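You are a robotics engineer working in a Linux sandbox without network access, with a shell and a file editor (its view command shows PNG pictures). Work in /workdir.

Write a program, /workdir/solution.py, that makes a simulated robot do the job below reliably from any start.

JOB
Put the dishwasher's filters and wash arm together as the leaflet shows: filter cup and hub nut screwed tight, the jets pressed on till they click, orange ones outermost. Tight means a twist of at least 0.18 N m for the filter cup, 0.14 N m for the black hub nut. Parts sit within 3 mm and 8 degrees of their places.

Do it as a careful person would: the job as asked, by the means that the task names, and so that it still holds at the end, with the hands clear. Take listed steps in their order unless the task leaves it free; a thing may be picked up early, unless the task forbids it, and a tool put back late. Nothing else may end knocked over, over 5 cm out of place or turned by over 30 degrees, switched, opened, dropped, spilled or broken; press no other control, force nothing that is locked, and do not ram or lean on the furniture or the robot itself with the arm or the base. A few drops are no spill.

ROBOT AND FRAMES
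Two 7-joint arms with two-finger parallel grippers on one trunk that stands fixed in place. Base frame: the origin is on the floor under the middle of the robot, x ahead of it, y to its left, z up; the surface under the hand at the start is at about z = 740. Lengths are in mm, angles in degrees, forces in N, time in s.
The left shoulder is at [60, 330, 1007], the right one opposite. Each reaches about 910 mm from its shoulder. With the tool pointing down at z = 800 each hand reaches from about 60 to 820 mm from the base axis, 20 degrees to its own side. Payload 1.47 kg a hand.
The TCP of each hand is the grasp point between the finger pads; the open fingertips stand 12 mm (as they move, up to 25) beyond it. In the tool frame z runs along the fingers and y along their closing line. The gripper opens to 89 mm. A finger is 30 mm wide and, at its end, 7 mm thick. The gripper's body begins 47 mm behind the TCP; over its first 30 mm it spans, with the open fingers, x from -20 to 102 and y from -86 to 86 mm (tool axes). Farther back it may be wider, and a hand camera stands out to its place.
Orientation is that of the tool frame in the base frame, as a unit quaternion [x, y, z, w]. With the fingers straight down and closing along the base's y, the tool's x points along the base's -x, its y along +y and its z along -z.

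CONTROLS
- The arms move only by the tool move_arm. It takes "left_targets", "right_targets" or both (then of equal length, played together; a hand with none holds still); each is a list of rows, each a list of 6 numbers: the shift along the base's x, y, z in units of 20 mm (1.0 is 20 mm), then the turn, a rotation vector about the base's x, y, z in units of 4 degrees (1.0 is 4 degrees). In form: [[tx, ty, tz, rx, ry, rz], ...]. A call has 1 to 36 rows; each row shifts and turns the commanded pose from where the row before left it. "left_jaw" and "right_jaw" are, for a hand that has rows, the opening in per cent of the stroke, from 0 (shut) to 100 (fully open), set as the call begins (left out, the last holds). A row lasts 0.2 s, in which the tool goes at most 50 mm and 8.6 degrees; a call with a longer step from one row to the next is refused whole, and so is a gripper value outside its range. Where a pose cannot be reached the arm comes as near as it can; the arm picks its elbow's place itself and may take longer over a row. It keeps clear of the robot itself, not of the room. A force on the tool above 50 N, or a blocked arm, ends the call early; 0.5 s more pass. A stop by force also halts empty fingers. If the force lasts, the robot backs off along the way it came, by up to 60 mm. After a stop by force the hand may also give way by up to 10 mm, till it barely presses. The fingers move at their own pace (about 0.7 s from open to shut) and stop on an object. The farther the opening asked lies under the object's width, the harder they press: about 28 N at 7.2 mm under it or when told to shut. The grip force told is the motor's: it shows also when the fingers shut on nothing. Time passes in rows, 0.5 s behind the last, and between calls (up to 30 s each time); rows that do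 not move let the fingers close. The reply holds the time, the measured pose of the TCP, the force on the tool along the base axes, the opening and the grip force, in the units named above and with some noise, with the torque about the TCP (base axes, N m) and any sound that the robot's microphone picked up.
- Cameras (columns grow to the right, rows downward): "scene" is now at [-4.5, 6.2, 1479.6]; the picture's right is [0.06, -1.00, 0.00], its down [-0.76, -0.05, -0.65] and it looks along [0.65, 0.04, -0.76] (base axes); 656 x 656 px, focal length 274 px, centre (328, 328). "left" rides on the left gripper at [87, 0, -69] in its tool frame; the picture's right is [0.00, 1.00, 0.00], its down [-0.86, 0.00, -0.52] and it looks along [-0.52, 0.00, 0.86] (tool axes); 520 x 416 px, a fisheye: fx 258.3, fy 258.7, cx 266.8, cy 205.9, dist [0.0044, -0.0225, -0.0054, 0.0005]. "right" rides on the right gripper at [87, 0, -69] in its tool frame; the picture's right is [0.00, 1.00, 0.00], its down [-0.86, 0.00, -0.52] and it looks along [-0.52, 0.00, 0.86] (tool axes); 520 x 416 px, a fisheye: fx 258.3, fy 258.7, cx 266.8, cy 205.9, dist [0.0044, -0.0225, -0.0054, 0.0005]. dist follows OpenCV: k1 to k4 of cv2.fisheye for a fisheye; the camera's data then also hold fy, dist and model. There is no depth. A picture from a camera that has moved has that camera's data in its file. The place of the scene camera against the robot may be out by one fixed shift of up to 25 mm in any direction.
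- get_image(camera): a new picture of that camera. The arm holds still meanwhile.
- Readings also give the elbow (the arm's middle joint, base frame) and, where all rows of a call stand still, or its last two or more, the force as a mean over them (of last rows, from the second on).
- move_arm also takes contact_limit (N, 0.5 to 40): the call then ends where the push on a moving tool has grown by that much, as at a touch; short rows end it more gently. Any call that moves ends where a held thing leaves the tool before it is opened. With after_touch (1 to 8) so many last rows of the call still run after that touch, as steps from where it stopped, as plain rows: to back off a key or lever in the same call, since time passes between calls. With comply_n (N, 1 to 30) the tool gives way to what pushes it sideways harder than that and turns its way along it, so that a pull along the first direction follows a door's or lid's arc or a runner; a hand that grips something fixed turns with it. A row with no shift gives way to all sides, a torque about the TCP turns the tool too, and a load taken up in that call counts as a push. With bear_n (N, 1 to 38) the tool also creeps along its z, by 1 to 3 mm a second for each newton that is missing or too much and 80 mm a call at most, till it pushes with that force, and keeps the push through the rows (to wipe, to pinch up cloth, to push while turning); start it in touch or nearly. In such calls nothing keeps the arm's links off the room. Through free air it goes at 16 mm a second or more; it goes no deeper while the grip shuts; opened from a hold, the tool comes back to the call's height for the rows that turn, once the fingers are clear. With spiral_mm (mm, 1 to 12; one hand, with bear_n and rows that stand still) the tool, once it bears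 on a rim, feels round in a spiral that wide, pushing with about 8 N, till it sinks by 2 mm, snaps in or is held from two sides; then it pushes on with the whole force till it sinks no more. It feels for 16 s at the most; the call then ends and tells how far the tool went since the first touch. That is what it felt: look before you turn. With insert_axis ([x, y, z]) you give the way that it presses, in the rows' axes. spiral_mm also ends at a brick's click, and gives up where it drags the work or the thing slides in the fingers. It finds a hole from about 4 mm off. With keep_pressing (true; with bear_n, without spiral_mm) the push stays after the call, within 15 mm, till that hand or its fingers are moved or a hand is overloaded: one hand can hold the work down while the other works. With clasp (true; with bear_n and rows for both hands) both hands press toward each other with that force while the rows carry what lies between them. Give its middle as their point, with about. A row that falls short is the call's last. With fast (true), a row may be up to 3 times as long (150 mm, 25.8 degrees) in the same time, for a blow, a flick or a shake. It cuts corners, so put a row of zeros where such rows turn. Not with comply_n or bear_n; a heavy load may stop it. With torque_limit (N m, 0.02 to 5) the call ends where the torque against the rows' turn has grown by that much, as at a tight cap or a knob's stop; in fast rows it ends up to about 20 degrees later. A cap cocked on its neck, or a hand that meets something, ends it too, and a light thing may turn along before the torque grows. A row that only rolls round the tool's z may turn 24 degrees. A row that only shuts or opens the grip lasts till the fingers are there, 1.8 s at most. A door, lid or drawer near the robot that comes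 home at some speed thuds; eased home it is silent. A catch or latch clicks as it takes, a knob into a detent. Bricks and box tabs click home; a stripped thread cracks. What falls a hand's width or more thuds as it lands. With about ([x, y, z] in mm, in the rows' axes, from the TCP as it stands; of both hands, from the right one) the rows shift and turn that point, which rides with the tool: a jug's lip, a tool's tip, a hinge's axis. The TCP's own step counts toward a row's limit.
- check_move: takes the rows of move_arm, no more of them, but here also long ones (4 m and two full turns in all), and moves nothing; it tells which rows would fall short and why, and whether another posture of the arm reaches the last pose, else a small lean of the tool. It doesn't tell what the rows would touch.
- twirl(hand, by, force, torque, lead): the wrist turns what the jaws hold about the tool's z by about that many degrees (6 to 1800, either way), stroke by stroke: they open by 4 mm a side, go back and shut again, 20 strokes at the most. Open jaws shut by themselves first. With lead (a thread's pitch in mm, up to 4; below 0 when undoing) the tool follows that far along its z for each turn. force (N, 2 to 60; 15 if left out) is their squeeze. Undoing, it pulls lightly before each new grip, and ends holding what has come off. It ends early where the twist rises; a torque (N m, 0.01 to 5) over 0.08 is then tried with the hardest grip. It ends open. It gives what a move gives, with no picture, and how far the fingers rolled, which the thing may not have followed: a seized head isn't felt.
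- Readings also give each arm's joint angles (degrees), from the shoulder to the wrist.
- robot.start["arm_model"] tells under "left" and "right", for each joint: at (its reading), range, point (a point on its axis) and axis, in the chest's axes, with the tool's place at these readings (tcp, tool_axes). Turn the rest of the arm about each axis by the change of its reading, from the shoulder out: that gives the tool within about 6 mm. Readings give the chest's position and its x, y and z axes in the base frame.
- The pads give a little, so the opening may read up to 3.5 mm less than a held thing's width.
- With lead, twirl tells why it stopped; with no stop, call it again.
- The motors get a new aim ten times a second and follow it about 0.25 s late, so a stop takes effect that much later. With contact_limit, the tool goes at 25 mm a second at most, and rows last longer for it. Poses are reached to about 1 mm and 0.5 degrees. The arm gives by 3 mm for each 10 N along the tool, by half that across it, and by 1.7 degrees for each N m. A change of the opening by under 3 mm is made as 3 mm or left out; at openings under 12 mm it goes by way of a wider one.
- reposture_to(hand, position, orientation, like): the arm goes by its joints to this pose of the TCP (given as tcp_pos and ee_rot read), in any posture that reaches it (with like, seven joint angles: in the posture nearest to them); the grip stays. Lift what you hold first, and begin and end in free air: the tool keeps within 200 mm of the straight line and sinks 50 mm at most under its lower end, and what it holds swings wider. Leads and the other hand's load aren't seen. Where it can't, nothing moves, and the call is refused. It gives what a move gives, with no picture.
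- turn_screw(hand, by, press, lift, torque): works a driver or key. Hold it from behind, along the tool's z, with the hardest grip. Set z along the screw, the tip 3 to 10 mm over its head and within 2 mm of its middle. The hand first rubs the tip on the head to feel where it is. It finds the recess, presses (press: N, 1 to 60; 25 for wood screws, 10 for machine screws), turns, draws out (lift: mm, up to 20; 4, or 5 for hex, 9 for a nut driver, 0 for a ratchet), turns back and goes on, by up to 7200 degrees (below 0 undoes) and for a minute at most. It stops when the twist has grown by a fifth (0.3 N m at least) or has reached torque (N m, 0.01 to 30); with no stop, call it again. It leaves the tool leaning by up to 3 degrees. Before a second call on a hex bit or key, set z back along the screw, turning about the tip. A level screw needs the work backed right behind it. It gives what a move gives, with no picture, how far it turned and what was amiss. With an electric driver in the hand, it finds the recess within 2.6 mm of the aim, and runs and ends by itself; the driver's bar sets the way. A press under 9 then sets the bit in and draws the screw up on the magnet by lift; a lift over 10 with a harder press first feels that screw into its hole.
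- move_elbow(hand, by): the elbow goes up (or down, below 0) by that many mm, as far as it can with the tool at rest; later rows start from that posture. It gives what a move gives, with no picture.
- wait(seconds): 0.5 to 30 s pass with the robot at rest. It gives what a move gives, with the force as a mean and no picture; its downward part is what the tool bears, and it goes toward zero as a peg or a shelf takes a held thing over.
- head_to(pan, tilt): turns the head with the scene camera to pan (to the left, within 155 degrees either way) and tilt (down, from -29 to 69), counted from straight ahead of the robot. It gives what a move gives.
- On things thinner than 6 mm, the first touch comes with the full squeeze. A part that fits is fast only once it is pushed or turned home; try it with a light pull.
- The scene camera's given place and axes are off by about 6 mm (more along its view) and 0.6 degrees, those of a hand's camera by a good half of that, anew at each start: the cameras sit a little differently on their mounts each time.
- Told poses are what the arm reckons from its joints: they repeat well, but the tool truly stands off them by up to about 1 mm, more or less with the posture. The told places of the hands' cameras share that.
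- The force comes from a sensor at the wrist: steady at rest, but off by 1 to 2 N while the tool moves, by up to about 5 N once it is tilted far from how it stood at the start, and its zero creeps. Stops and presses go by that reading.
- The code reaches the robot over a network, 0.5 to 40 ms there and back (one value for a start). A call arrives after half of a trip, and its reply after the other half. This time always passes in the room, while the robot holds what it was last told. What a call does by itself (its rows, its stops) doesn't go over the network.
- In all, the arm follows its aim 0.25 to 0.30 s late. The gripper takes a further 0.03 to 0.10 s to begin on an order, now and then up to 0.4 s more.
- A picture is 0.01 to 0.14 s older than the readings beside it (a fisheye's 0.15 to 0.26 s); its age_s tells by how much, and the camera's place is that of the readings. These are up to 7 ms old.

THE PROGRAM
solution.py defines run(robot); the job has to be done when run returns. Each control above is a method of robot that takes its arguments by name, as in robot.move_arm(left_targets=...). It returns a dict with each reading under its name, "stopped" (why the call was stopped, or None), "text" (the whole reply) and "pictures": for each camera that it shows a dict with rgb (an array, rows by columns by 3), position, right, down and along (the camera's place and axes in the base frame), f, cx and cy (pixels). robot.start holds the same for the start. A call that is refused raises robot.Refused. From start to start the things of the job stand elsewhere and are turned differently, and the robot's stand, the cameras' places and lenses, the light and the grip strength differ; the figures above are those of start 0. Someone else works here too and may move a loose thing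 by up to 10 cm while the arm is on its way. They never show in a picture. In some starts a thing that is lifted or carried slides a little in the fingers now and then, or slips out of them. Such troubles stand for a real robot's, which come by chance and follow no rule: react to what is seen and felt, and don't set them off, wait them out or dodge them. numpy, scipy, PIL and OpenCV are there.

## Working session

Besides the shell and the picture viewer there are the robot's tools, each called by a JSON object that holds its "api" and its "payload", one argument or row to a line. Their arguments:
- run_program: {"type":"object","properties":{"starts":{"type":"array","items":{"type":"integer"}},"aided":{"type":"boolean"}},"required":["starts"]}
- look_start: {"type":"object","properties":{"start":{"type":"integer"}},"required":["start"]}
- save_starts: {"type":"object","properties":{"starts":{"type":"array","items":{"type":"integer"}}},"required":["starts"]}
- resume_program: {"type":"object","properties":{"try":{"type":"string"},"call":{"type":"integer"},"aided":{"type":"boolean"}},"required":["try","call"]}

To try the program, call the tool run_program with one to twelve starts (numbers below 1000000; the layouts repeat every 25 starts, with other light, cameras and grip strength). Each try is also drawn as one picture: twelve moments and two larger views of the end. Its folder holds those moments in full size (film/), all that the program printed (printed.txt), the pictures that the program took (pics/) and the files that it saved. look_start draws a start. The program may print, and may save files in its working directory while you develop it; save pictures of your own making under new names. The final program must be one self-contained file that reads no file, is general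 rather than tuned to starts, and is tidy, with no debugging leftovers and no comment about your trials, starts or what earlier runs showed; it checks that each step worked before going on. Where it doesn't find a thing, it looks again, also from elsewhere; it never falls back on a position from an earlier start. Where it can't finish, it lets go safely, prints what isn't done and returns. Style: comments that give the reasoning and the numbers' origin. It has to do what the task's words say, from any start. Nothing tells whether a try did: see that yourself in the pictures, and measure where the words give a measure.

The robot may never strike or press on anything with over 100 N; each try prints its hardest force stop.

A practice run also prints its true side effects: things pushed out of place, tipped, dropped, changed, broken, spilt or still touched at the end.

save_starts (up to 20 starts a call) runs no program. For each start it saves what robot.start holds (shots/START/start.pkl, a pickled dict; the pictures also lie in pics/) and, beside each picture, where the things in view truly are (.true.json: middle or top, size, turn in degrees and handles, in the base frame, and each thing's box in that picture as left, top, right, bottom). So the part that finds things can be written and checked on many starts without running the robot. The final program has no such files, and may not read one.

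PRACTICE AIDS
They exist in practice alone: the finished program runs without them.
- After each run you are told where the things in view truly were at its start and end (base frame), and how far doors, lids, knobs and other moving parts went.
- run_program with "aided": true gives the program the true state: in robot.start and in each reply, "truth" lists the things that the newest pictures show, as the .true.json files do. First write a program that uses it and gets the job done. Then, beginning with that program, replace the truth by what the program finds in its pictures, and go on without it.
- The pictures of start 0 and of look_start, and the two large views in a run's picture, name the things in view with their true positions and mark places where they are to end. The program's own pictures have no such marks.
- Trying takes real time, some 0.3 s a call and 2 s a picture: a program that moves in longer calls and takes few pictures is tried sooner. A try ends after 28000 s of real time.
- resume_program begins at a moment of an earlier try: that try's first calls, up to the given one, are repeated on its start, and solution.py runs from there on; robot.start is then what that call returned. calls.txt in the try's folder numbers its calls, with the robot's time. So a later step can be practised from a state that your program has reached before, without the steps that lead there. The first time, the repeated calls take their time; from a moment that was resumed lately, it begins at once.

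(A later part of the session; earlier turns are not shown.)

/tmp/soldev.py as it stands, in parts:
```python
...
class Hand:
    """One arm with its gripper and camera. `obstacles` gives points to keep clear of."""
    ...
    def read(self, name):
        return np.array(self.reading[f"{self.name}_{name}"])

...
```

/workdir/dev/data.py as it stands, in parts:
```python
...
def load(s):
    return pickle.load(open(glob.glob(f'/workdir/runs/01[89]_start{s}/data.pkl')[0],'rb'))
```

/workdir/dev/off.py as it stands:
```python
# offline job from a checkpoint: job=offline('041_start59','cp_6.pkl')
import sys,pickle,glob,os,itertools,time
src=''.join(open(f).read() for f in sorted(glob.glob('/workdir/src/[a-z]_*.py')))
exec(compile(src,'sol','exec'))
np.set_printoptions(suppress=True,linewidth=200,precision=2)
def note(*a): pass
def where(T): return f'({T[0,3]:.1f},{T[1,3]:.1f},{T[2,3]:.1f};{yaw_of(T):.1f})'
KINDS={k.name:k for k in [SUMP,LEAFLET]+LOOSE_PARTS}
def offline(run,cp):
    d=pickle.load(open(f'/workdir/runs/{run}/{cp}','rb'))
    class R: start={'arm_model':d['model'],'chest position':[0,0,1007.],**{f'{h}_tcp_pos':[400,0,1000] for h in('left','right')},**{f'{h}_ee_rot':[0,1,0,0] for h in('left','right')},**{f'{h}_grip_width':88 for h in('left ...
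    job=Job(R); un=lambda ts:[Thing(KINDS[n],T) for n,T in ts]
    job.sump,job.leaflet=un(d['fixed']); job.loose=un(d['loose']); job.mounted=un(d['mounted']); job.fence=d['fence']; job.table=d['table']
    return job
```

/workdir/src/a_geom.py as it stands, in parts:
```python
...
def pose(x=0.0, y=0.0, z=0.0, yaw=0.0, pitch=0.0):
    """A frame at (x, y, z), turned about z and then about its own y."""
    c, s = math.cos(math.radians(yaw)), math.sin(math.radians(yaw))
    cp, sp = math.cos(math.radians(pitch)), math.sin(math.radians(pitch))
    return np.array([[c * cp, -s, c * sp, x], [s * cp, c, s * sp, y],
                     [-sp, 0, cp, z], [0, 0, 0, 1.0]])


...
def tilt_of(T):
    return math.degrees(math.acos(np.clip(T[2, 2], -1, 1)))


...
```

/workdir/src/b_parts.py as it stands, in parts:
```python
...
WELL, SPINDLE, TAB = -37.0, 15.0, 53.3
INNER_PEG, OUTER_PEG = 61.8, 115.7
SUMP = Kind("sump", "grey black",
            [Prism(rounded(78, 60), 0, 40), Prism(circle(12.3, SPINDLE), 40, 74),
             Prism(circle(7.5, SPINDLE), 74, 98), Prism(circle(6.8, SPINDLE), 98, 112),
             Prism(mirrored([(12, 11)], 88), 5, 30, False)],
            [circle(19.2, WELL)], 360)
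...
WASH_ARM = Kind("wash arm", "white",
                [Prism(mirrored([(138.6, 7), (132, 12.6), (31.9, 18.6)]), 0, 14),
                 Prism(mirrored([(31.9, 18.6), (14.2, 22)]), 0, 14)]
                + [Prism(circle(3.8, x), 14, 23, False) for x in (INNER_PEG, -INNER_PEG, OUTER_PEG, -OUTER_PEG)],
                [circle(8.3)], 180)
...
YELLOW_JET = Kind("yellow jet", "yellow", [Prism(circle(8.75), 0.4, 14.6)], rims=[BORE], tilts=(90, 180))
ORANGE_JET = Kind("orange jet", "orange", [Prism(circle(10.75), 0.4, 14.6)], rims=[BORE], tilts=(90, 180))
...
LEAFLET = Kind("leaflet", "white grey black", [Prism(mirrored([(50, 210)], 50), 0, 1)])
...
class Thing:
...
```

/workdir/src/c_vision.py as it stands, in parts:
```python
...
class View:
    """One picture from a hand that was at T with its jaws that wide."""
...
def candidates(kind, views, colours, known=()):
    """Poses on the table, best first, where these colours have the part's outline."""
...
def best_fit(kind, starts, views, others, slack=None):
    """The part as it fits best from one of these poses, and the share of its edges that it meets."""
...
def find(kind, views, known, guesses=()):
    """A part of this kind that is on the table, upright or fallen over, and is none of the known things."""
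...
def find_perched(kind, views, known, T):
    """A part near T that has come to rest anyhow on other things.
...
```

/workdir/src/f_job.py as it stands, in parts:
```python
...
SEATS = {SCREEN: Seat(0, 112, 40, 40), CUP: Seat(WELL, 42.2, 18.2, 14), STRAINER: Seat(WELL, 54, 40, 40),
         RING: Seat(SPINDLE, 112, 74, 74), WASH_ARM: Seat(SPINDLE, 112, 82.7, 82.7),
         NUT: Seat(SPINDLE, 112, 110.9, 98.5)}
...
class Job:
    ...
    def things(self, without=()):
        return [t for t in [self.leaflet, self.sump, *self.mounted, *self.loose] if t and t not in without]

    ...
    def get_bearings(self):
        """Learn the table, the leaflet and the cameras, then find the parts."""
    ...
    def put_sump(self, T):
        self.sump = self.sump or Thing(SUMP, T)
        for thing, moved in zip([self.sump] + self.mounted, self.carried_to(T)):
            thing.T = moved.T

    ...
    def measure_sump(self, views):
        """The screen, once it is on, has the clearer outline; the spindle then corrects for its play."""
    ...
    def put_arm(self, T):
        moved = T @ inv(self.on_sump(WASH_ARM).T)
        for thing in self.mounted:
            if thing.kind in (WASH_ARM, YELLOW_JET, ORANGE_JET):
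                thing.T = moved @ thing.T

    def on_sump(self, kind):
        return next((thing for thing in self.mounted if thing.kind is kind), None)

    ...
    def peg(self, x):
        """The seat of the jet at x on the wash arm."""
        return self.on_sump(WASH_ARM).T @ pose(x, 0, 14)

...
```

```bash
cd /workdir; cat > dev/replay.py <<'E'
exec(open('/workdir/dev/off.py').read())
import json
from PIL import Image
NOM=np.eye(4); a=math.radians(31); NOM[:3,:3]=np.transpose([[0,1,0],[-math.cos(a),0,-math.sin(a)],[-math.sin(a),0,math.cos(a)]]); NOM[:3,3]=[87,0,-69]
def note(*a): print(*[f'{x:.2f}' if isinstance(x,float) else x for x in a])
def picfiles(run): return sorted(((int(os.path.basename(f).split('_')[0]),f) for f in glob.glob(f'/workdir/runs/{run}/pics/*_*t.json')))
def mkview(job,f,width=88.7):
    p=json.load(open(f)); p['rgb']=np.array(Image.open(f[:-4]+'png').convert('RGB'))
    C=np.eye(4); C[:3,:3]=np.transpose([p[k] for k in('right','down','along')]); C[:3,3]=p['position']
    return View(job.hands['right' in os.path.basename(f)].camera,p,C@inv(NOM),width)
def bearings(run,like):
    cache=f'/tmp/{run}.pkl'; job=offline(like,'cp_1.pkl')
    if not os.path.exists(cache):
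        q=[f for n,f in picfiles(run) if n>0]
        keep=Hand.look_round,Hand.jaws,Hand.fly
        Hand.look_round=lambda self,point,z,rolls=(60,180,300):[mkview(job,q.pop(0)) for _ in rolls]
        Hand.jaws=Hand.fly=lambda *a:None
        job.sump=job.leaflet=None; job.mounted=[]; job.get_bearings()
        Hand.look_round,Hand.jaws,Hand.fly=keep
        pickle.dump(([(h.camera.mount,h.camera.table) for h in job.hands],job.leaflet.T,job.table,job.fence,[(t.kind.name,t.T) for t in job.loose]),open(cache,'wb'))
    cams,L,job.table,job.fence,loose=pickle.load(open(cache,'rb')); job.leaflet=Thing(LEAFLET,L); job.loose=[Thing(KINDS[n],T) for n,T in loose]
    for h,(m,t) in zip(job.hands,cams): h.camera.mount,h.camera.table=m,t
    return job
def built(job,T,arm_yaw,jets=()):
    job.sump=Thing(SUMP,T); job.mounted=[Thing(k,T@pose(s.x,0,s.end)) for k,s in SEATS.items()]
    arm=job.on_sump(WASH_ARM); arm.T=pose(*arm.T[:3,3],arm_yaw)
    for k,x in jets: t=Thing(k,job.peg(x)); job.mounted.append(t); job.jets[x]=t; job.clicked.add(x)
E
cat > /tmp/t70.py <<'E'
exec(open('/workdir/dev/replay.py').read())
job=bearings('046_start70','041_start45')
built(job,pose(629,156,740,18)@pose(-11.7),18,[(YELLOW_JET,-INNER_PEG)])
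F=picfiles('046_start70'); V=lambda a,b,w=88.7:[mkview(job,f,w) for n,f in F if a<=n<=b]
job.put_sump(job.measure_sump(V(982,988,30)))
arm=job.on_sump(WASH_ARM); s,sh=best_fit(WASH_ARM,[arm.T],V(982,988,30),job.things([arm]),[1,1,1,2,2,10]); job.put_arm(s.T); print(sh,where(s.T),tilt_of(s.T))
sw=V(992,1064); print(len(sw))
job.loose=[Thing(ORANGE_JET,pose(513,221,740)),Thing(ORANGE_JET,pose(655,47,740))]
known=job.things()
print('cands',[where(T) for T in candidates(YELLOW_JET,sw,YELLOW_JET.colours,known)])
t=find(YELLOW_JET,sw,known); print('find',t and (where(t.T),tilt_of(t.T)))
close=V(1068,1084); print(len(close))
t=find(YELLOW_JET,close,known); print('findclose',t and (where(t.T),tilt_of(t.T)))
for i in range(3):
    t=find_perched(YELLOW_JET,close,known,job.sump.T@pose(SPINDLE,0,110.9))
for n,f in F:
    if 1064<n<1135: print(n,where(mkview(job,f).T))
E
python /tmp/t70.py
```

```text
calibrated right [ 5.62 -2.06  4.83  0.05  0.25 -0.1 ]
calibrated left [-1.26  1.38 -1.09 -0.19 -0.18  0.3 ]
stock [('leaflet', '(834.0,58.0,740.0;0.0)', 0), ('sump', '(709.1,152.3,739.9;168.3)', 0), ('screen', '(465.2,25.1,740.1;-90.7)', 0), ('wash arm', '(745.1,-225.5,740.4;91.2)', 0), ('filter cup', '(489.3,350.0,740.0;-7.9)', 0), ('strainer', '(415.5,426.2,739.9;-14.9)', 0), ('bearing ring', '(710.2,339.3,739.8;0.3)', 0), ('yellow jet', '(733.5,282.4,740.0;-12.5)', 0), ('yellow jet', '(552.9,-216.5,740.4;-13.1)', 0), ('orange jet', '(655.7,46.8,739.9;-11.4)', 0), ('orange jet', '(513.7,220.5,739.8;11.3)', 0), ('hub nut', '(700.6,-9.0,739.5;11.1)', 0)] missing []
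  measure screen 3 0.98 (619.1,152.0,780.5;16.9) change [ 1.26 -0.4   0.52  0.   -0.   -1.08]
  sump (619.0,151.6,740.5;17.0) spindle [633.32 156.   740.53] screen [ 0.26  0.32 39.99  0.    0.   -0.12]
0.8736842105263158 (633.4,156.5,823.5;18.0) 0.5703029744653717
24
cands []
find None
6
findclose None
  perched yellow jet 0.76 0.52 (698.8,179.6,845.8;-2.2) tilt 88.12
  perched yellow jet 0.77 0.51 (698.8,179.6,845.8;7.2) tilt 88.08
  perched yellow jet 0.81 0.50 (698.7,179.6,845.8;-169.3) tilt 87.70
1068 (633.9,157.6,916.1;13.2)
1071 (633.5,156.6,915.3;73.1)
1074 (633.6,156.6,915.3;133.1)
1078 (633.7,156.2,915.9;-166.7)
1081 (633.2,155.4,915.5;-106.9)
1084 (634.1,156.3,915.8;-46.8)
1087 (633.8,155.4,901.2;-76.7)
1090 (633.2,156.3,900.5;163.1)
1093 (633.6,157.0,900.7;43.2)
1096 (698.9,179.5,926.0;46.5)
1099 (698.2,179.9,926.0;166.6)
1102 (698.8,178.7,926.1;-73.4)
1105 (506.5,41.6,829.2;-92.6)
1110 (506.2,42.3,869.3;147.3)
1113 (481.6,58.0,828.9;27.1)
1117 (401.7,419.7,1030.5;45.1)
1120 (400.8,419.7,1030.7;164.7)
1124 (401.4,419.0,1030.5;-75.4)
1127 (641.7,419.2,1031.0;-81.1)
1130 (641.0,419.6,1030.7;159.0)
1133 (641.4,420.1,1030.7;39.0)
```

```bash
cd /workdir; wc -l src/*.py; cat src/f_job.py
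```

```text
   96 src/a_geom.py
  218 src/b_parts.py
  328 src/c_vision.py
  296 src/d_hand.py
  139 src/e_plan.py
  704 src/f_job.py
 1781 total


# ---------------------------------------------------------------- the job

LOOSE_PARTS = [SCREEN, WASH_ARM, CUP, STRAINER, RING, YELLOW_JET, YELLOW_JET, ORANGE_JET, ORANGE_JET, NUT]
# Places on the sump: x, then the height of the part's foot as it passes over the rim or the
# spindle, where it comes to rest when set on, and where it ends.
Seat = collections.namedtuple("Seat", "x over rest end")
SEATS = {SCREEN: Seat(0, 112, 40, 40), CUP: Seat(WELL, 42.2, 18.2, 14), STRAINER: Seat(WELL, 54, 40, 40),
         RING: Seat(SPINDLE, 112, 74, 74), WASH_ARM: Seat(SPINDLE, 112, 82.7, 82.7),
         NUT: Seat(SPINDLE, 112, 110.9, 98.5)}
# The pitch of each thread, the least twist that the task asks for, and the twist aimed at:
# while the fingers grip, single readings scatter by 0.1 N m on the nut and by more on the cup.
THREADS = {CUP: (4, 0.18, 0.36), NUT: (2, 0.14, 0.24)}
# The parts have about 0.8 mm of play in their seats; these are the offsets at which to feel for one.
SEARCH = [np.zeros(2)] + [apply(pose(yaw=yaw + 30 * radius), [radius, 0, 0])[:2]
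                          for radius in (1, 2) for yaw in (0, 180, 120, 300, 240, 60)]
PLAY = 5  # the wash arm rocks by this angle on its hub, which takes an outer peg 10 mm down


class Job:
    def __init__(self, robot):
        self.hands = [Hand(robot, name, self.obstacles) for name in ("left", "right")]
        self.sump = self.leaflet = None
        self.loose, self.mounted = [], []
        self.seen_by = None  # the hand whose pictures gave the unit's place
        self.jets = {}  # the jet on each peg
        self.clicked = set()  # the pegs on which one has clicked
        self.fence = np.zeros((0, 3))
        self.table = None  # its near right and far left corner

    def things(self, without=()):
        return [t for t in [self.leaflet, self.sump, *self.mounted, *self.loose] if t and t not in without]

    def obstacles(self, without=()):
        return np.vstack([self.fence] + [apply(t.T, t.kind.skin) for t in self.things(without)])

    def use(self, hand):
        """Take the other hand out of this one's way."""
        for other in self.hands:
            if other is not hand:
                other.fly(other.rest)
        return hand

    # ---- finding things

    def sweep(self, shift=0):
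        """Pictures of the whole table from 290 mm above it, where nothing is in the way."""
        views = []
        for hand, (outer, inner) in zip(self.hands, ((420, 120), (-350, -90))):
            self.use(hand).jaws(88.8)
            for x, y in ((400, outer), (640, outer), (640, inner), (400, inner)):
                views += hand.look_round((x - shift, y + shift), 1030, (30 + shift, 150 + shift, 270 + shift))
        return views

    def get_bearings(self):
        """Learn the table, the leaflet and the cameras, then find the parts."""
        views, self.sump, self.loose = self.sweep(), None, []
        middle = at_height(np.mgrid[380:700:10, -350:420:10].reshape(2, -1).T, TABLE)
        for hand in self.hands:
            hand.camera.table = np.median(np.vstack([
                view.pick(view.shades(), view.project(middle[view.is_open(middle)]))
                for view in views if view.camera is hand.camera]), 0)
        edge = table_top(plan_view(views, TABLE, ["table"])[0])
        self.table = np.array([edge.min(0), edge.max(0)], float)
        # A wall may stand close beside the table.
        self.fence = np.array(list(itertools.product(range(90, 1100, 25), self.table[:, 1] + [-45, 45],
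                                                     range(740, 1200, 25))))
        self.leaflet = next((Thing(LEAFLET, T) for T in candidates(LEAFLET, views, LEAFLET.colours)), None)
        for kind in [SUMP] + LOOSE_PARTS:  # by colour alone, which is good enough to calibrate by
            self.loose += [Thing(kind, T) for T in candidates(kind, views, kind.colours, self.things())[:1]]
        for hand in reversed(self.hands):
            large = [t.T[:3, 3] for t in self.loose if t.kind.radius > 30] or [np.array([500, 0])]
            spot = min(large, key=hand.arm.stretch)
            views += self.use(hand).look_round(spot, 950, (30, 120, 210, 300))
            views += hand.look_round(spot, 890, (60, 150, 240, 330))
            own = [view for view in views if view.camera is hand.camera]
            fit(self.loose, own, [5, 5, 0, 0, 0, 5], camera=hand.camera)
            note("calibrated", hand.name, step_between(np.eye(4), hand.camera.mount))  #DBG
        self.loose = []
        self.take_stock(views)

    def take_stock(self, views):
        """Find the sump and all parts that are not on it yet; look again if one is missing."""
        wanted = list(LOOSE_PARTS)
        for thing in self.mounted:
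            wanted.remove(thing.kind)
        self.loose = []
        for again in (True, False):
            self.find_sump(views)
            for search in (find, self.find_close):
                for kind in list(wanted):
                    thing = search(kind, views, self.things())
                    if thing:
                        self.loose.append(thing)
                        wanted.remove(kind)
            if not (again and wanted):
                break
            views = views + self.sweep(45)
        note("stock", [(t.kind.name, where(t.T), round(tilt_of(t.T))) for t in self.things()], "missing", [k.name for k in wanted])  #DBG

    def find_close(self, kind, views, known):
        """Take a close look at the unit, and at the patches of the part's colour."""
        seat = SEATS.get(kind, SEATS[NUT])
        for T in [self.sump.T @ pose(seat.x, 0, seat.rest)] + candidates(kind, views, kind.colours, known)[:2]:
            close = self.use(self.nearest_hand(T)).look_round(T[:3, 3], TABLE + 175, range(30, 360, 60))
            thing = close and (find(kind, close, known) or find_perched(kind, close, known, T))
            if thing:
                return thing
        return None

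    def find_sump(self, views):
        """Where it was last, its outline may be half hidden by what has fallen on it."""
        colours = SUMP.colours + [colour for thing in self.mounted for colour in thing.kind.colours]
        guesses = [(T, GOOD_FIT) for T in candidates(SUMP, views, colours, self.things([self.sump] + self.mounted))[:3]]
        for T, least in [(self.sump.T, GOOD_FIT), *guesses, (self.sump.T, FAIR_FIT)] if self.sump else guesses:
            tries = [self.carried_to(T @ pose(yaw=yaw)) for yaw in (0, 180)]
            mark = min(1, len(self.mounted))  # the screen if it is on, else the sump
            shares = [fit([unit[mark]], views, ON_TABLE, others=unit[mark + 1:]) for unit in tries]
            if max(shares) > least:
                T = tries[np.argmax(shares)][mark].T
                self.put_sump(T @ inv(self.mounted[0].T) @ self.sump.T if mark else T)
                return
        raise Trouble("the sump is nowhere to be seen")

    def carried_to(self, T):
        """The sump and what is on it, as they would be with the sump at T."""
        return [Thing(SUMP, T)] + [Thing(t.kind, T @ inv(self.sump.T) @ t.T) for t in self.mounted]

    def put_sump(self, T):
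        self.sump = self.sump or Thing(SUMP, T)
        for thing, moved in zip([self.sump] + self.mounted, self.carried_to(T)):
            thing.T = moved.T

    def measure(self, thing, views, slack=ON_TABLE):
        """Where the views show this thing, or None if it is not near its known place.

        The screen's ends lie 8 mm from the sump's and can be taken for them, so it is fitted from either side too.
        """
        def rate(shift, reaches):
            seen = Thing(thing.kind, thing.T @ pose(shift))
            return fit([seen], views, slack, reaches, self.things([thing])) - 0.005 * abs(shift), seen.T

        share, T = max([rate(0, WIDE)] + [rate(shift, NARROW) for shift in (0, -6, 6)], key=lambda rated: rated[0])
        note("  measure", thing.kind.name, len(views), share, where(T), "change", step_between(thing.T, T))  #DBG
        return T if share > GOOD_FIT else None

    def measure_sump(self, views):
        """The screen, once it is on, has the clearer outline; the spindle then corrects for its play."""
        mark = self.on_sump(SCREEN) or self.sump
        T = self.measure(mark, views)
        if T is None:
            raise Lost("the sump is not where it was")
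        if mark is self.sump:
            return T
        sump, *unit = self.carried_to(T @ inv(mark.T) @ self.sump.T)
        fit([sump], views, [0.5, 0.5, 0.2, 0, 0, 0.2], (2, 2), unit)
        note("  sump", where(sump.T), "spindle", apply(sump.T, [SPINDLE, 0, 0]), "screen", step_between(np.eye(4), inv(sump.T) @ unit[0].T))  #DBG
        return sump.T

    def locate(self, hand, thing):
        """Measure a loose part from all sides; once more if it was not in the middle of the pictures."""
        hold, others = HOLDS[thing.kind], self.things([thing])
        for _ in range(2):
            x, y, z = apply(thing.T, [hold.x, 0, 0])
            views = self.use(hand).look_round((x, y), z + hold.top + 65)
            seen = views and (find(thing.kind, views, others, [pose(*thing.middle) if thing.fallen else thing.T])
                              or find_perched(thing.kind, views, others, thing.T))
            if not seen:
                raise Lost(f"the {thing.kind.name} is not where it was")
            note("  locate", thing.kind.name, where(seen.T), "tilt", tilt_of(seen.T), "moved", apart(seen.T, thing.T))  #DBG
            before, thing.T = thing.T, seen.T
            if apart(before, thing.T) < 25:
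                return

    # ---- taking and setting down

    def reach_round(self, thing, grasp):
        """Bring the open fingers down on both sides of the thing."""
        hand = self.use(grasp.hand)
        if grasp.cost == math.inf:
            raise Trouble(f"the {hand.name} hand cannot take the {thing.kind.name} where it is")
        hand.jaws(grasp.hold.width + OPENING)
        hand.fly(grasp.T @ pose(z=-APPROACH))
        if hand.glide(grasp.T, stride=5, contact_limit=5):
            raise Lost(f"the fingers met something on their way to the {thing.kind.name}")

    def pinch(self, thing, grasp):
        grasp.hand.jaws(0)
        grasp.hand.feel()
        if abs(grasp.hand.width - grasp.hold.width) > 3.5:
            raise Lost(f"the fingers closed to {grasp.hand.width:.0f} mm on the {thing.kind.name}")

    def take(self, thing, grasp):
        hand = grasp.hand
        self.reach_round(thing, grasp)
        if not thing.fallen:  # else it may lie in deep shadow, and the jaws' width has to tell
            seen = Thing(thing.kind, thing.T)
            share = fit([seen], [hand.look()], [5, 5, 0, 0, 0, 2], others=self.things([thing]))
            note("  measure", thing.kind.name, 1, share, where(seen.T))  #DBG
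            if share < FAIR_FIT or apart(seen.T, thing.T) > 2.5:
                raise Trouble(f"the {thing.kind.name} has been moved")
        self.pinch(thing, grasp)
        # The jaws have drawn the part into their middle and turned it square to them.
        ahead = apply(inv(hand.pose), grasp.T[:3, 3]) * [1, 0, 1]
        hand.held, hand.grip = thing, inv(thing.T) @ grasp.T @ pose(*-ahead)
        thing.T = hand.pose @ inv(hand.grip)
        note("  taken", thing.kind.name, "width", hand.width, "off", ahead)  #DBG
        hand.glide(raised(hand.pose, APPROACH), stride=8)

    def let_go(self, hand, rise=APPROACH, width=0):
        hand.held = None
        hand.jaws(max(hand.width, width) + OPENING)
        hand.glide(raised(hand.pose, rise), stride=10)

    def set_down(self, hand, T):
        """Put the held thing on the table, with the tool at T."""
        thing = hand.held
        hand.carry(raised(T, APPROACH))
        hand.glide(raised(T, -6), stride=3, contact_limit=4 + abs(hand.feel()))  # till its weight is off the hand
        self.let_go(hand, width=HOLDS[thing.kind].width)
        thing.T = T @ inv(hand.grip)

    def roomy(self, T):
        """Whether the gripper's body, which reaches 135 mm from its axis, could turn freely at T."""
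        points = self.obstacles(self.loose)
        return norm(points[points[:, 2] > TABLE + 50, :2] - T[:2, 3], axis=1).min() > 140

    def place_for(self, thing, hand, grip, suits):
        """The tool's pose for putting a thing, held so, on the nearest free place that suits."""
        points, width = self.obstacles([thing]), max(hand.width, HOLDS[thing.kind].width) + OPENING
        low, high = self.table + [[thing.kind.radius + 60], [-thing.kind.radius - 60]]
        places = np.mgrid[max(low[0], 330):720:20, low[1]:high[1]:20].reshape(2, -1).T
        for x, y in sorted(places, key=lambda place: norm(place - thing.T[:2, 3])):
            for yaw in sorted(range(-180, 180, 30), key=abs):
                T = pose(x, y, TABLE, yaw_of(thing.T) + yaw)
                if gap(points, T, thing.kind.boxes) > 25 and strain(hand, T @ grip, width, points) < 1.5 and suits(T):
                    return T @ grip
        raise Trouble(f"there is no free place for the {thing.kind.name}")

    def any_grasp(self, thing, hands):
        """A grasp for moving the thing on the table, and the tool's pose in the frame of its new place."""
        points = self.obstacles([thing])
        points = points[points[:, 2] > thing.kind.lowest(thing.T) + 1]  # the fingers stay above what it lies on
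        if tilt_of(thing.T) < 50 or not thing.kind.tilts:
            grasp = upright_grasp(hands, thing, points)
            if grasp.cost < math.inf:
                return grasp, inv(thing.T) @ grasp.T
            if not (thing.fallen and thing.kind.tilts):
                return grasp, None
        grasp, lean = fallen_grasp(hands, thing, points)
        end = tool(0, 0, 0, 0, lean)
        return grasp, raised(end, -thing.kind.lowest(end @ inv(grasp.T) @ thing.T))

    def shift(self, thing, suits):
        """Move a thing to the nearest free place that suits.

        One that has fallen over is turned toward upright as far as the hand can lean; its weight does the rest.
        """
        def anew(T):
            """Off whatever it may lie on, and turned, which opens other grasps if it needs one more."""
            return (self.roomy(T) and gap(apply(thing.T, thing.kind.skin), T, thing.kind.boxes) > 25
                    and abs(wrap(yaw_of(T @ grip) - yaw_of(grasp.T))) > 50)

        grasp, _ = self.any_grasp(thing, self.hands)
        hand, fallen = grasp.hand if grasp.cost < math.inf else self.nearest_hand(thing.T), thing.fallen
        self.locate(hand, thing)
        if fallen and not thing.fallen:
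            return
        grasp, grip = self.any_grasp(thing, [hand])
        if grasp.cost == math.inf:
            self.slide_in(hand, thing)
            return self.shift(thing, suits)
< truncated lines 282-414 >
...   rest, fall = self.sump.T @ pose(seat.x, 0, seat.rest), seat.over - seat.rest
        self.hover(hand, raised(rest, fall))
        # A part on a rim stays 14 mm short or more; one that has slid in the fingers, a few.
        if not self.feel_in(hand, rest @ hand.grip, np.clip(fall / 2, 2.5, 7)):
            hand.glide(raised(rest, fall + 18) @ hand.grip, stride=5)
            raise Trouble(f"the {kind.name} does not go into its seat")
        hand.held, thing.T = None, rest
        self.book(thing)
        return hand

    def book(self, thing):
        self.loose.remove(thing)
        self.mounted.append(thing)

    def take_again(self, thing):
        """Grip a part that is on the sump already, without lifting it."""
        hand = self.nearest_hand(thing.T)
        T = self.measure(thing, self.locate_unit(hand), [1, 1, 5, 1, 1, 0])
        if T is None:
            self.unbook(thing)
        thing.T = T
        grasp = best_grasp(hand, thing.kind, thing.T, self.obstacles([thing]))
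        self.reach_round(thing, grasp)
        self.pinch(thing, grasp)
        return hand

    def mount(self, kind):
        """Put a part on the sump, screw it tight if it has a thread, and see that it sits."""
        seat = SEATS[kind]
        for thing in [t for t in self.loose if t.kind is kind]:
            height = np.clip((thing.T - self.sump.T)[2, 3], seat.end, seat.rest)
            if thing.sits_in(self.sump.T @ pose(seat.x, 0, height)):
                self.book(thing)  # it has slipped into its seat
        self.uncover(kind)
        hand = None if self.on_sump(kind) else self.set_on(kind)
        thing = self.on_sump(kind)
        if kind in THREADS:
            if hand and abs(hand.grip[2, 3] - tool_at(np.eye(4), HOLDS[kind], 0)[2, 3]) > 2:
                self.let_go(hand)  # it has slid too far to be turned in this grip
                hand = None
            hand = hand or self.take_again(thing)
            self.screw(hand, thing)
            thing.T = self.sump.T @ pose(seat.x, 0, seat.end)
        if hand:
            self.let_go(hand)
        views = self.locate_unit(hand or self.nearest_hand(thing.T))
        self.check_seat(thing, self.sump.T @ pose(seat.x, 0, seat.end), views, fast=kind in THREADS)

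    def check_seat(self, thing, seat, views, fast):
        """See that a part sits. One that does not, and is not made fast, counts as loose again."""
        seen = Thing(thing.kind, thing.T)
        share = fit([seen], views, [2, 2, 2, 2, 2, 3], others=self.things([thing]))
        note("  CHECK", thing.kind.name, step_between(np.eye(4), inv(seat) @ seen.T), share)  #DBG
        if share < GOOD_FIT or not seen.sits_in(seat):
            if fast:
                raise Trouble(f"the {thing.kind.name} is not home")
            self.unbook(thing)

    def unbook(self, thing):
        self.mounted.remove(thing)
        self.loose.append(thing)
        self.jets = {x: jet for x, jet in self.jets.items() if jet is not thing}
        raise Lost(f"the {thing.kind.name} does not sit in its place")

    def screw(self, hand, thing):
        """Turn the gripped part clockwise, stroke by stroke, till it is tight."""
        (pitch, least, tight), hold = THREADS[thing.kind], HOLDS[thing.kind]
        end = self.sump.T[2, 3] + SEATS[thing.kind].end
        start, depth, opening = hand.aim, thing.T[2, 3] - end, hold.width + 9
        points = self.obstacles([thing])
        ahead, back = free_turning(hand, raised(start, -depth), opening, points[points[:, 2] > end + hold.tips])
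        note("  screw range", ahead, back)  #DBG
        if ahead + back < 30:
            raise Trouble(f"the hand has no room to turn the {thing.kind.name}")
        expected, turned, roll, snug = depth / pitch * 360, 0, 0, False
        while turned < expected + 720:
            if roll > ahead - 15:
                hand.jaws(opening)
                count = math.ceil((roll + back) / 22)
                mend = raised(start, -min(depth, pitch * turned / 360))[:3, 3] - hand.aim[:3, 3]
                hand.move([np.r_[mend, 0, 0, roll + back] / count] * count)
                hand.jaws(0)
                if abs(hand.width - hold.width) > 3.5:
                    self.unbook(thing)
                roll = -back
            before, fast = hand.pose, expected - 180 - turned
            if snug:
                twist = hand.tighten(tight, min(ahead - roll, 50))
                if twist >= tight:
                    return
                snug = twist > 0.1  # else the thread had only rubbed
                tight = max(least + 0.05, tight - 0.02 * snug)  # a weak grip slips before it gets there
            else:  # a stop comes 0.25 s late, so the last half turn is slow
                stroke, stride = (min(ahead - roll, fast), 15) if fast > 15 else (min(ahead - roll, 108), 3)
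                count, sink = math.ceil(stroke / stride), pitch / 360 * (turned < expected)
                snug = hand.move([np.array([0, 0, -sink, 0, 0, -1]) * stroke / count] * count, torque_limit=0.08)
                note("  stroke", round(turned), round(stroke), hand.pose[:3, 3] - start[:3, 3], hand.read("ft_force"), hand.read("ft_torque"), snug)  #DBG
            gone = (yaw_of(before) - yaw_of(hand.pose) + 15) % 360 - 15
            turned, roll = turned + max(gone, 5), roll + gone
        raise Trouble(f"the {thing.kind.name} does not come tight")

    def locate_unit(self, hand, point=None):
        """Measure the sump and the wash arm in pictures from all sides of the spindle, or of a point."""
        point = apply(self.sump.T, [SPINDLE, 0, 0]) if point is None else point
        views = self.use(hand).look_round(point, 900)
        self.put_sump(self.measure_sump(views))
        arm = self.on_sump(WASH_ARM)
        if arm:
            for turns, tilt in ([0], 0), (range(-88, 90, 4), 2):  # it spins freely, and can stay rocked
                seen, share = best_fit(WASH_ARM, [arm.T @ pose(yaw=turn) for turn in turns], views,
                                       self.things([arm]), [1, 1, 1, tilt, tilt, 10])
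                if share > 0.7:
                    break
            if share < GOOD_FIT or apart(seen.T, self.sump.T @ pose(SPINDLE)) > 4:  # its play is 0.8 mm
                raise Lost("the wash arm is not to be seen on the spindle")
            note("  arm", share, where(seen.T), step_between(arm.T, seen.T))  #DBG
            self.put_arm(seen.T)
        self.seen_by = hand
        return views

    def put_arm(self, T):
        moved = T @ inv(self.on_sump(WASH_ARM).T)
        for thing in self.mounted:
            if thing.kind in (WASH_ARM, YELLOW_JET, ORANGE_JET):
                thing.T = moved @ thing.T

    def on_sump(self, kind):
        return next((thing for thing in self.mounted if thing.kind is kind), None)

    def nearest_hand(self, T):
        return min(self.hands, key=lambda hand: abs(hand.arm.stretch(T[:3, 3]) - 450))

    def line_up(self, end, within=2):
        """Turn the wash arm along the sump, with this end (1 or -1 on its x) over the well."""
        self.turn_arm(yaw_of(self.sump.T) + 90 * (1 + end), 360, within)

    def turn_arm(self, yaw, period, within):
        """Turn the wash arm by its hub to this bearing, or to one a whole period from it."""
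        arm, hold = self.on_sump(WASH_ARM), HOLDS[WASH_ARM]
        hand, opening = self.nearest_hand(arm.T), hold.width + OPENING
        if not self.seen_by:
            self.locate_unit(hand)
        for _ in range(5):
            # A half turn goes clockwise, the way that cannot undo the nut.
            turn = wrap(yaw - yaw_of(arm.T) + period / 6, period) - period / 6
            if abs(turn) < within:
                return
            points, options = self.obstacles([arm]), []
            for grasp in (best_grasp(hand, WASH_ARM, arm.T, points, [way]) for way in (0, 180)):
                if grasp.cost < math.inf:
                    ahead, back = free_turning(hand, grasp.T, opening, self.obstacles([arm, *self.jets.values()]))
                    options.append((float(np.clip(turn, -ahead, back)), grasp))
            turn, grasp = max(options, key=lambda option: abs(option[0]), default=(0, None))
            if not turn:
                raise Trouble("the hand cannot turn the wash arm")
            self.reach_round(arm, grasp)
            self.pinch(arm, grasp)
            count = math.ceil(abs(turn) / 10)
            hand.move([[0, 0, 0, 0, 0, turn / count]] * count)
            self.put_arm(arm.T @ pose(yaw=yaw_of(hand.pose) - yaw_of(grasp.T)))
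            self.let_go(hand)
            self.locate_unit(hand)
        raise Trouble("the wash arm does not stay as it is turned")

    def peg(self, x):
        """The seat of the jet at x on the wash arm."""
        return self.on_sump(WASH_ARM).T @ pose(x, 0, 14)

    def rocked(self, x, tilt):
        """How the wash arm moves when the peg at x is pushed down to this angle."""
        hub = self.on_sump(WASH_ARM).T @ pose(z=14)
        return pose(*hub[:3, 3], yaw_of(hub), np.sign(x) * tilt) @ inv(hub)

    def rock_down(self, hand, x, touch):
        """Come down to the pose `touch` over a peg, then follow that peg till it bears."""
        hand.heard = ""
        for step in range(PLAY + 9):
            T = self.rocked(x, min(step, PLAY)) @ raised(touch, min(0, PLAY - step))
            if hand.glide(T, stride=3, contact_limit=6) or hand.feel() > 2.5:
                note("  rock", step, hand.read("ft_force"))  #DBG
                return
        hand.glide(raised(touch, APPROACH), stride=5)
        raise Trouble("the peg is not where it was")

    def start_jet(self, kind, x):
        """Set a jet on a peg, and press it as hard as the grip allows: it slides from 21 N on."""
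        hand, thing = self.fetch(kind, self.peg(x), 9)
        self.hover(hand, raised(self.peg(x), 9))
        checkpoint(self, f"press{x:.0f}", hand)  #DBG
        for along, across in (0, 0), (-2, 0), (2, 0), (0, -2), (0, 2):  # the peg's tip leads it in from 2 mm off
            touch = self.peg(x) @ pose(along, across, 7.5) @ hand.grip
            self.rock_down(hand, x, touch)
            for _ in range(4):  # lightly, so that the hand follows the peg's lead before the jet cocks
                hand.bear(8)
            hand.press(9)
            # By now a jet that is on its peg stands lower than this pose, one on the peg's rim 1 to 2 mm higher.
            proud = (hand.pose - self.rocked(x, PLAY) @ touch)[2, 3]
            note("  proud", proud, hand.read("ft_force"), "off", apply(inv(self.rocked(x, PLAY) @ touch), hand.pose[:3, 3]))  #DBG
            if proud < 0.6:
                if hand.press(18, hand.pose):
                    self.clicked.add(x)
                hand.ease()
                self.book(thing)
                self.jets[x], thing.T = thing, raised(self.peg(x), 4)
                return self.let_go(hand)
            hand.ease()
            hand.glide(raised(touch, 6), stride=3)
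        hand.glide(raised(touch, APPROACH), stride=5)
        raise Trouble(f"the {kind.name} does not find its peg")

    def drive_jet(self, hand, x):
        """Press on a jet's top with the shut fingertips."""
        jet, points = self.jets[x], self.obstacles([self.jets[x]])
        top = self.peg(x) @ pose(z=6 + HOLDS[jet.kind].top + fingertip(0))
        touch = min((top @ tool(0, 0, 0, turn) for turn in range(0, 360, 30)),
                    key=lambda T: strain(hand, raised(T, -5), 0, points))
        hand.jaws(0)
        hand.fly(raised(touch, APPROACH))
        self.rock_down(hand, x, touch)
        if hand.press(36):
            self.clicked.add(x)
        hand.ease()
        hand.glide(raised(hand.pose, APPROACH), stride=5)
        hand.jaws(40)

    def press_jet(self, kind, x):
        """Press a jet onto the wash arm's peg at x till it clicks, and see that it sits."""
        self.uncover(kind)
        self.line_up(np.sign(x) if kind is ORANGE_JET else -1, 10)
        if x not in self.jets:
            self.start_jet(kind, x)
        jet = self.jets[x]
        hand = self.nearest_hand(jet.T)
        views = self.locate_unit(hand, self.peg(x)[:3, 3])
        if x not in self.clicked:
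            middle = apply(self.peg(x), [(0, 0, 8)])
            if sum(view.shows(kind.colours, view.project(middle))[0] for view in views) < len(views) / 2:
                self.unbook(jet)
            self.drive_jet(hand, x)
            views = self.locate_unit(hand, self.peg(x)[:3, 3])
        jet.T = self.peg(x)
        self.check_seat(jet, jet.T, views, fast=x in self.clicked)

    def persist(self, step, *arguments):
        """Carry out a step; where it goes wrong, free the hands, look again and repeat it."""
        lost = False
        for _ in range(8):
            try:
                self.free_hands()
                if lost and step != self.park:
                    self.take_stock(self.sweep())
                    lost = False
                return step(*arguments)
            except Trouble as trouble:
                print(f"Trying again: {trouble}.")
                note("TROUBLE", trouble)  #DBG
                lost, self.seen_by = lost or isinstance(trouble, Lost), None
        raise Trouble("it went wrong too often")

    def free_hands(self):
        for hand in self.hands:
            if hand.held:
                level = pose(*hand.held.T[:2, 3], hand.held.kind.lowest(hand.held.T), yaw_of(hand.held.T))
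                self.set_down(hand, self.place_for(hand.held, hand, inv(level) @ hand.pose, self.roomy))
            elif hand.room(hand.pose, hand.width, self.obstacles()) < 20:
                self.let_go(hand, 45)

    def park(self):
        for hand in self.hands:
            hand.fly(hand.rest)

    def steps(self):
        """The leaflet's order."""
        return [("find the parts", self.get_bearings), ("place the sump", self.ready_sump),
                *[(f"mount the {kind.name}", self.mount, kind) for kind in SEATS],
                ("press on the first yellow jet", self.press_jet, YELLOW_JET, -INNER_PEG),
                ("press on the second yellow jet", self.press_jet, YELLOW_JET, INNER_PEG),
                ("press on the first orange jet", self.press_jet, ORANGE_JET, -OUTER_PEG),
                ("press on the second orange jet", self.press_jet, ORANGE_JET, OUTER_PEG),
                ("turn the wash arm along the sump", self.line_up, 1)]

    def run(self, steps):
        try:
            while steps:
                checkpoint(self, f"{13 - len(steps)}")  #DBG
                self.persist(*steps[0][1:])
                steps.pop(0)
            print("The unit is put together.")
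        except Trouble as trouble:
            print(f"Giving up, as {trouble}. Still to do: {', '.join(step[0] for step in steps)}.")
        try:
            self.persist(self.park)
        except Trouble as trouble:
            print(f"The hands are not parked, as {trouble}.")


def run(robot):
    job = Job(robot)
    job.run(job.steps())
```

```bash
cd /workdir; sed -n 278,418p src/f_job.py
```

```text
        self.locate(hand, thing)

    def slide_in(self, hand, thing):
        """Draw a part nearer that is too far off, or too close to the leaflet, to be lifted."""
        if thing.fallen:
            raise Trouble(f"the {thing.kind.name} cannot be taken as it lies")
        grasp, shift = best_slide(hand, thing, self.obstacles([thing]))
        note("slide", thing.kind.name, hand.name, grasp.hold, where(thing.T), "by", shift[:2, 3], "leans", 180 - tilt_of(grasp.T))  #DBG
        before = hand.arm.stretch(thing.middle)
        self.reach_round(thing, grasp)
        self.pinch(thing, grasp)
        hand.glide(shift @ grasp.T, stride=5, contact_limit=6)
        thing.T = pose(*(hand.pose - grasp.T)[:2, 3]) @ thing.T
        self.let_go(hand)
        self.locate(hand, thing)
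        if hand.arm.stretch(thing.middle) > before - 5:
            raise Trouble(f"the {thing.kind.name} has not come any nearer")

    def uncover(self, kind):
        """Where the wash arm bars the way to a part of this kind, turn it aside and fetch that out."""
        arm = self.on_sump(WASH_ARM)
        for thing in [t for t in self.loose if arm and t.kind is kind and apart(t.T, arm.T) < 240]:
            if self.any_grasp(thing, self.hands)[0].cost == math.inf:
                x, y = (thing.T - arm.T)[:2, 3]
                self.turn_arm(math.degrees(math.atan2(y, x)) + 90, 180, 15)
                self.shift(thing, self.roomy)

    # ---- the steps

    def handy(self, T):
        """Whether the unit can be built with the sump at T."""
        work = apply(T, [(SPINDLE + INNER_PEG, 0, 0), (WELL, 0, 0), (SPINDLE - OUTER_PEG, 0, 0)])
        # Beyond 650 mm the arm is too soft for pressing.
        if not any(all(300 < hand.arm.stretch(point) < 650 for point in work) for hand in self.hands):
            return False
        hub = T @ pose(SPINDLE)
        walls = self.obstacles(self.loose + [self.sump])
        if norm(walls[walls[:, 2] > TABLE + 70, :2] - hub[:2, 3], axis=1).min() < WASH_ARM.radius + 25:
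            return False
        # The nut and the jets have to be taken from beside the mounted wash arm.
        late = np.array([t.T[:3, 3] for t in self.loose if t.kind in (NUT, YELLOW_JET, ORANGE_JET)]).reshape(-1, 3)
        return gap(late, hub, WASH_ARM.boxes) > 40

    def ready_sump(self):
        if not self.handy(self.sump.T):
            self.shift(self.sump, self.handy)

    def plan(self, thing, T, seat, over):
        """The best way to take a thing from T to a seat: its cost, the grasp, the tool's turn there."""
        kind, plans = thing.kind, []
        points, hold = self.obstacles([thing]), HOLDS[kind]
        # A jet is pinched across the wash arm: else it could cock and spin the arm away.
        ways = turns_of(kind if kind in SEATS else WASH_ARM)
        # The screen has to be held the same way round at both ends; the others are symmetric.
        for hand, turns in itertools.product(self.hands, ([0], [180]) if kind is SCREEN else [ways]):
            cost, turn = min((strain(hand, tool_at(seat, hold, turn), hold.width + OPENING, points, over + 20), turn)
                             for turn in turns)
            if cost < math.inf:
                grasp = best_grasp(hand, kind, T, points, turns if kind is SCREEN else None)
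                plans.append((grasp.cost + 2 * cost, grasp, turn))
        if not plans:
            raise Trouble(f"neither hand reaches the seat of the {kind.name}")
        return min(plans, key=lambda plan: plan[0])

    def fetch(self, kind, seat, over):
        """Take up a part of this kind for a seat, which has to be approached from `over` above."""
        def handy(T):
            near = any(330 < hand.arm.stretch(apply(T, [HOLDS[kind].x, 0, 0])) < 660 for hand in self.hands
                       if hand.arm.stretch(seat[:3, 3]) < 700)
            return near and self.plan(thing, T, seat, over)[1].cost < 1.5

        spares = [thing for thing in self.loose if thing.kind is kind]
        if not spares:
            raise Lost(f"no {kind.name} is to be seen")
        # A fallen one comes first, as it may lie in the way of the other.
        thing = min(spares, key=lambda t: (not t.fallen, self.plan(t, t.T, seat, over)[0]))
        if kind is STRAINER:  # which way its bar lies shows only from close by
            self.locate(self.nearest_hand(thing.T), thing)
        for _ in range(6):
            cost, grasp, turn = self.plan(thing, thing.T, seat, over)
            if thing.fallen or cost == math.inf:
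                self.shift(thing, handy)
            else:
                note("fetch", kind.name, grasp.hand.name, "turn", turn)  #DBG
                # Each hand has its own errors, and they change with its place: it has to see the seat itself.
                if self.seen_by is not grasp.hand or kind not in SEATS:
                    self.locate_unit(grasp.hand, seat[:3, 3])
                self.locate(grasp.hand, thing)
                turns = [turn] if kind is SCREEN else None
                grasp = best_grasp(grasp.hand, kind, thing.T, self.obstacles([thing]), turns)
                if grasp.cost < math.inf and not thing.fallen:
                    thing.T = thing.T @ pose(yaw=yaw_of(grasp.T) - yaw_of(thing.T) - turn)  # held as the seat asks
                    self.take(thing, grasp)
                    return grasp.hand, thing
        raise Trouble(f"the {kind.name} cannot be brought into a position to be taken")

    def hover(self, hand, T):
        """Bring the held part over T, and see how it sits in the fingers and that the unit is still there."""
        hand.carry(raised(T, 18) @ hand.grip)
        view = hand.look()
        hand.check_grip(view)
        base = self.on_sump(WASH_ARM) or self.on_sump(SCREEN) or self.sump
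        share = fit([Thing(base.kind, base.T)], [view], [2, 2, 1, 0, 0, 1], NARROW, self.things([base]))
        note("  base", base.kind.name, share)  #DBG
        if share < FAIR_FIT:
            raise Trouble(f"the {base.kind.name} has moved")
        hand.glide(raised(T, 6) @ hand.grip, stride=5, contact_limit=4)

    def feel_in(self, hand, goal, within):
        """Lower the held part to the tool's pose `goal`. Where it lands on a rim, it is lifted and tried
        beside the place where it went deepest. Tells whether it went in."""
        centre, deepest, offsets = [0, 0], math.inf, list(SEARCH)
        while offsets:
            x, y = centre + offsets.pop(0)
            hand.glide(pose(x, y, (hand.pose - goal)[2, 3] + 3) @ goal, stride=3)
            hand.glide(pose(x, y, -4) @ goal, stride=2, contact_limit=4)
            *landed, short = (hand.pose - goal)[:3, 3]
            note("  seated", hand.held.kind.name, x, y, "off", (hand.pose - goal)[:3, 3], "F", hand.read("ft_force"))  #DBG
            if short < within:
                return True
            if short < deepest - 1.2:
                centre, deepest, offsets = landed, short, list(SEARCH[1:])
        return False

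    def set_on(self, kind):
        """Bring a part onto its seat, or onto the start of its thread, and keep hold of it."""
        seat = SEATS[kind]
        hand, thing = self.fetch(kind, self.sump.T @ pose(seat.x, 0, seat.end), seat.over - seat.end)
        rest, fall = self.sump.T @ pose(seat.x, 0, seat.rest), seat.over - seat.rest
        self.hover(hand, raised(rest, fall))
        # A part on a rim stays 14 mm short or more; one that has slid in the fingers, a few.
        if not self.feel_in(hand, rest @ hand.grip, np.clip(fall / 2, 2.5, 7)):
            hand.glide(raised(rest, fall + 18) @ hand.grip, stride=5)
            raise Trouble(f"the {kind.name} does not go into its seat")
        hand.held, thing.T = None, rest
        self.book(thing)
        return hand

    def book(self, thing):
        self.loose.remove(thing)
        self.mounted.append(thing)
```

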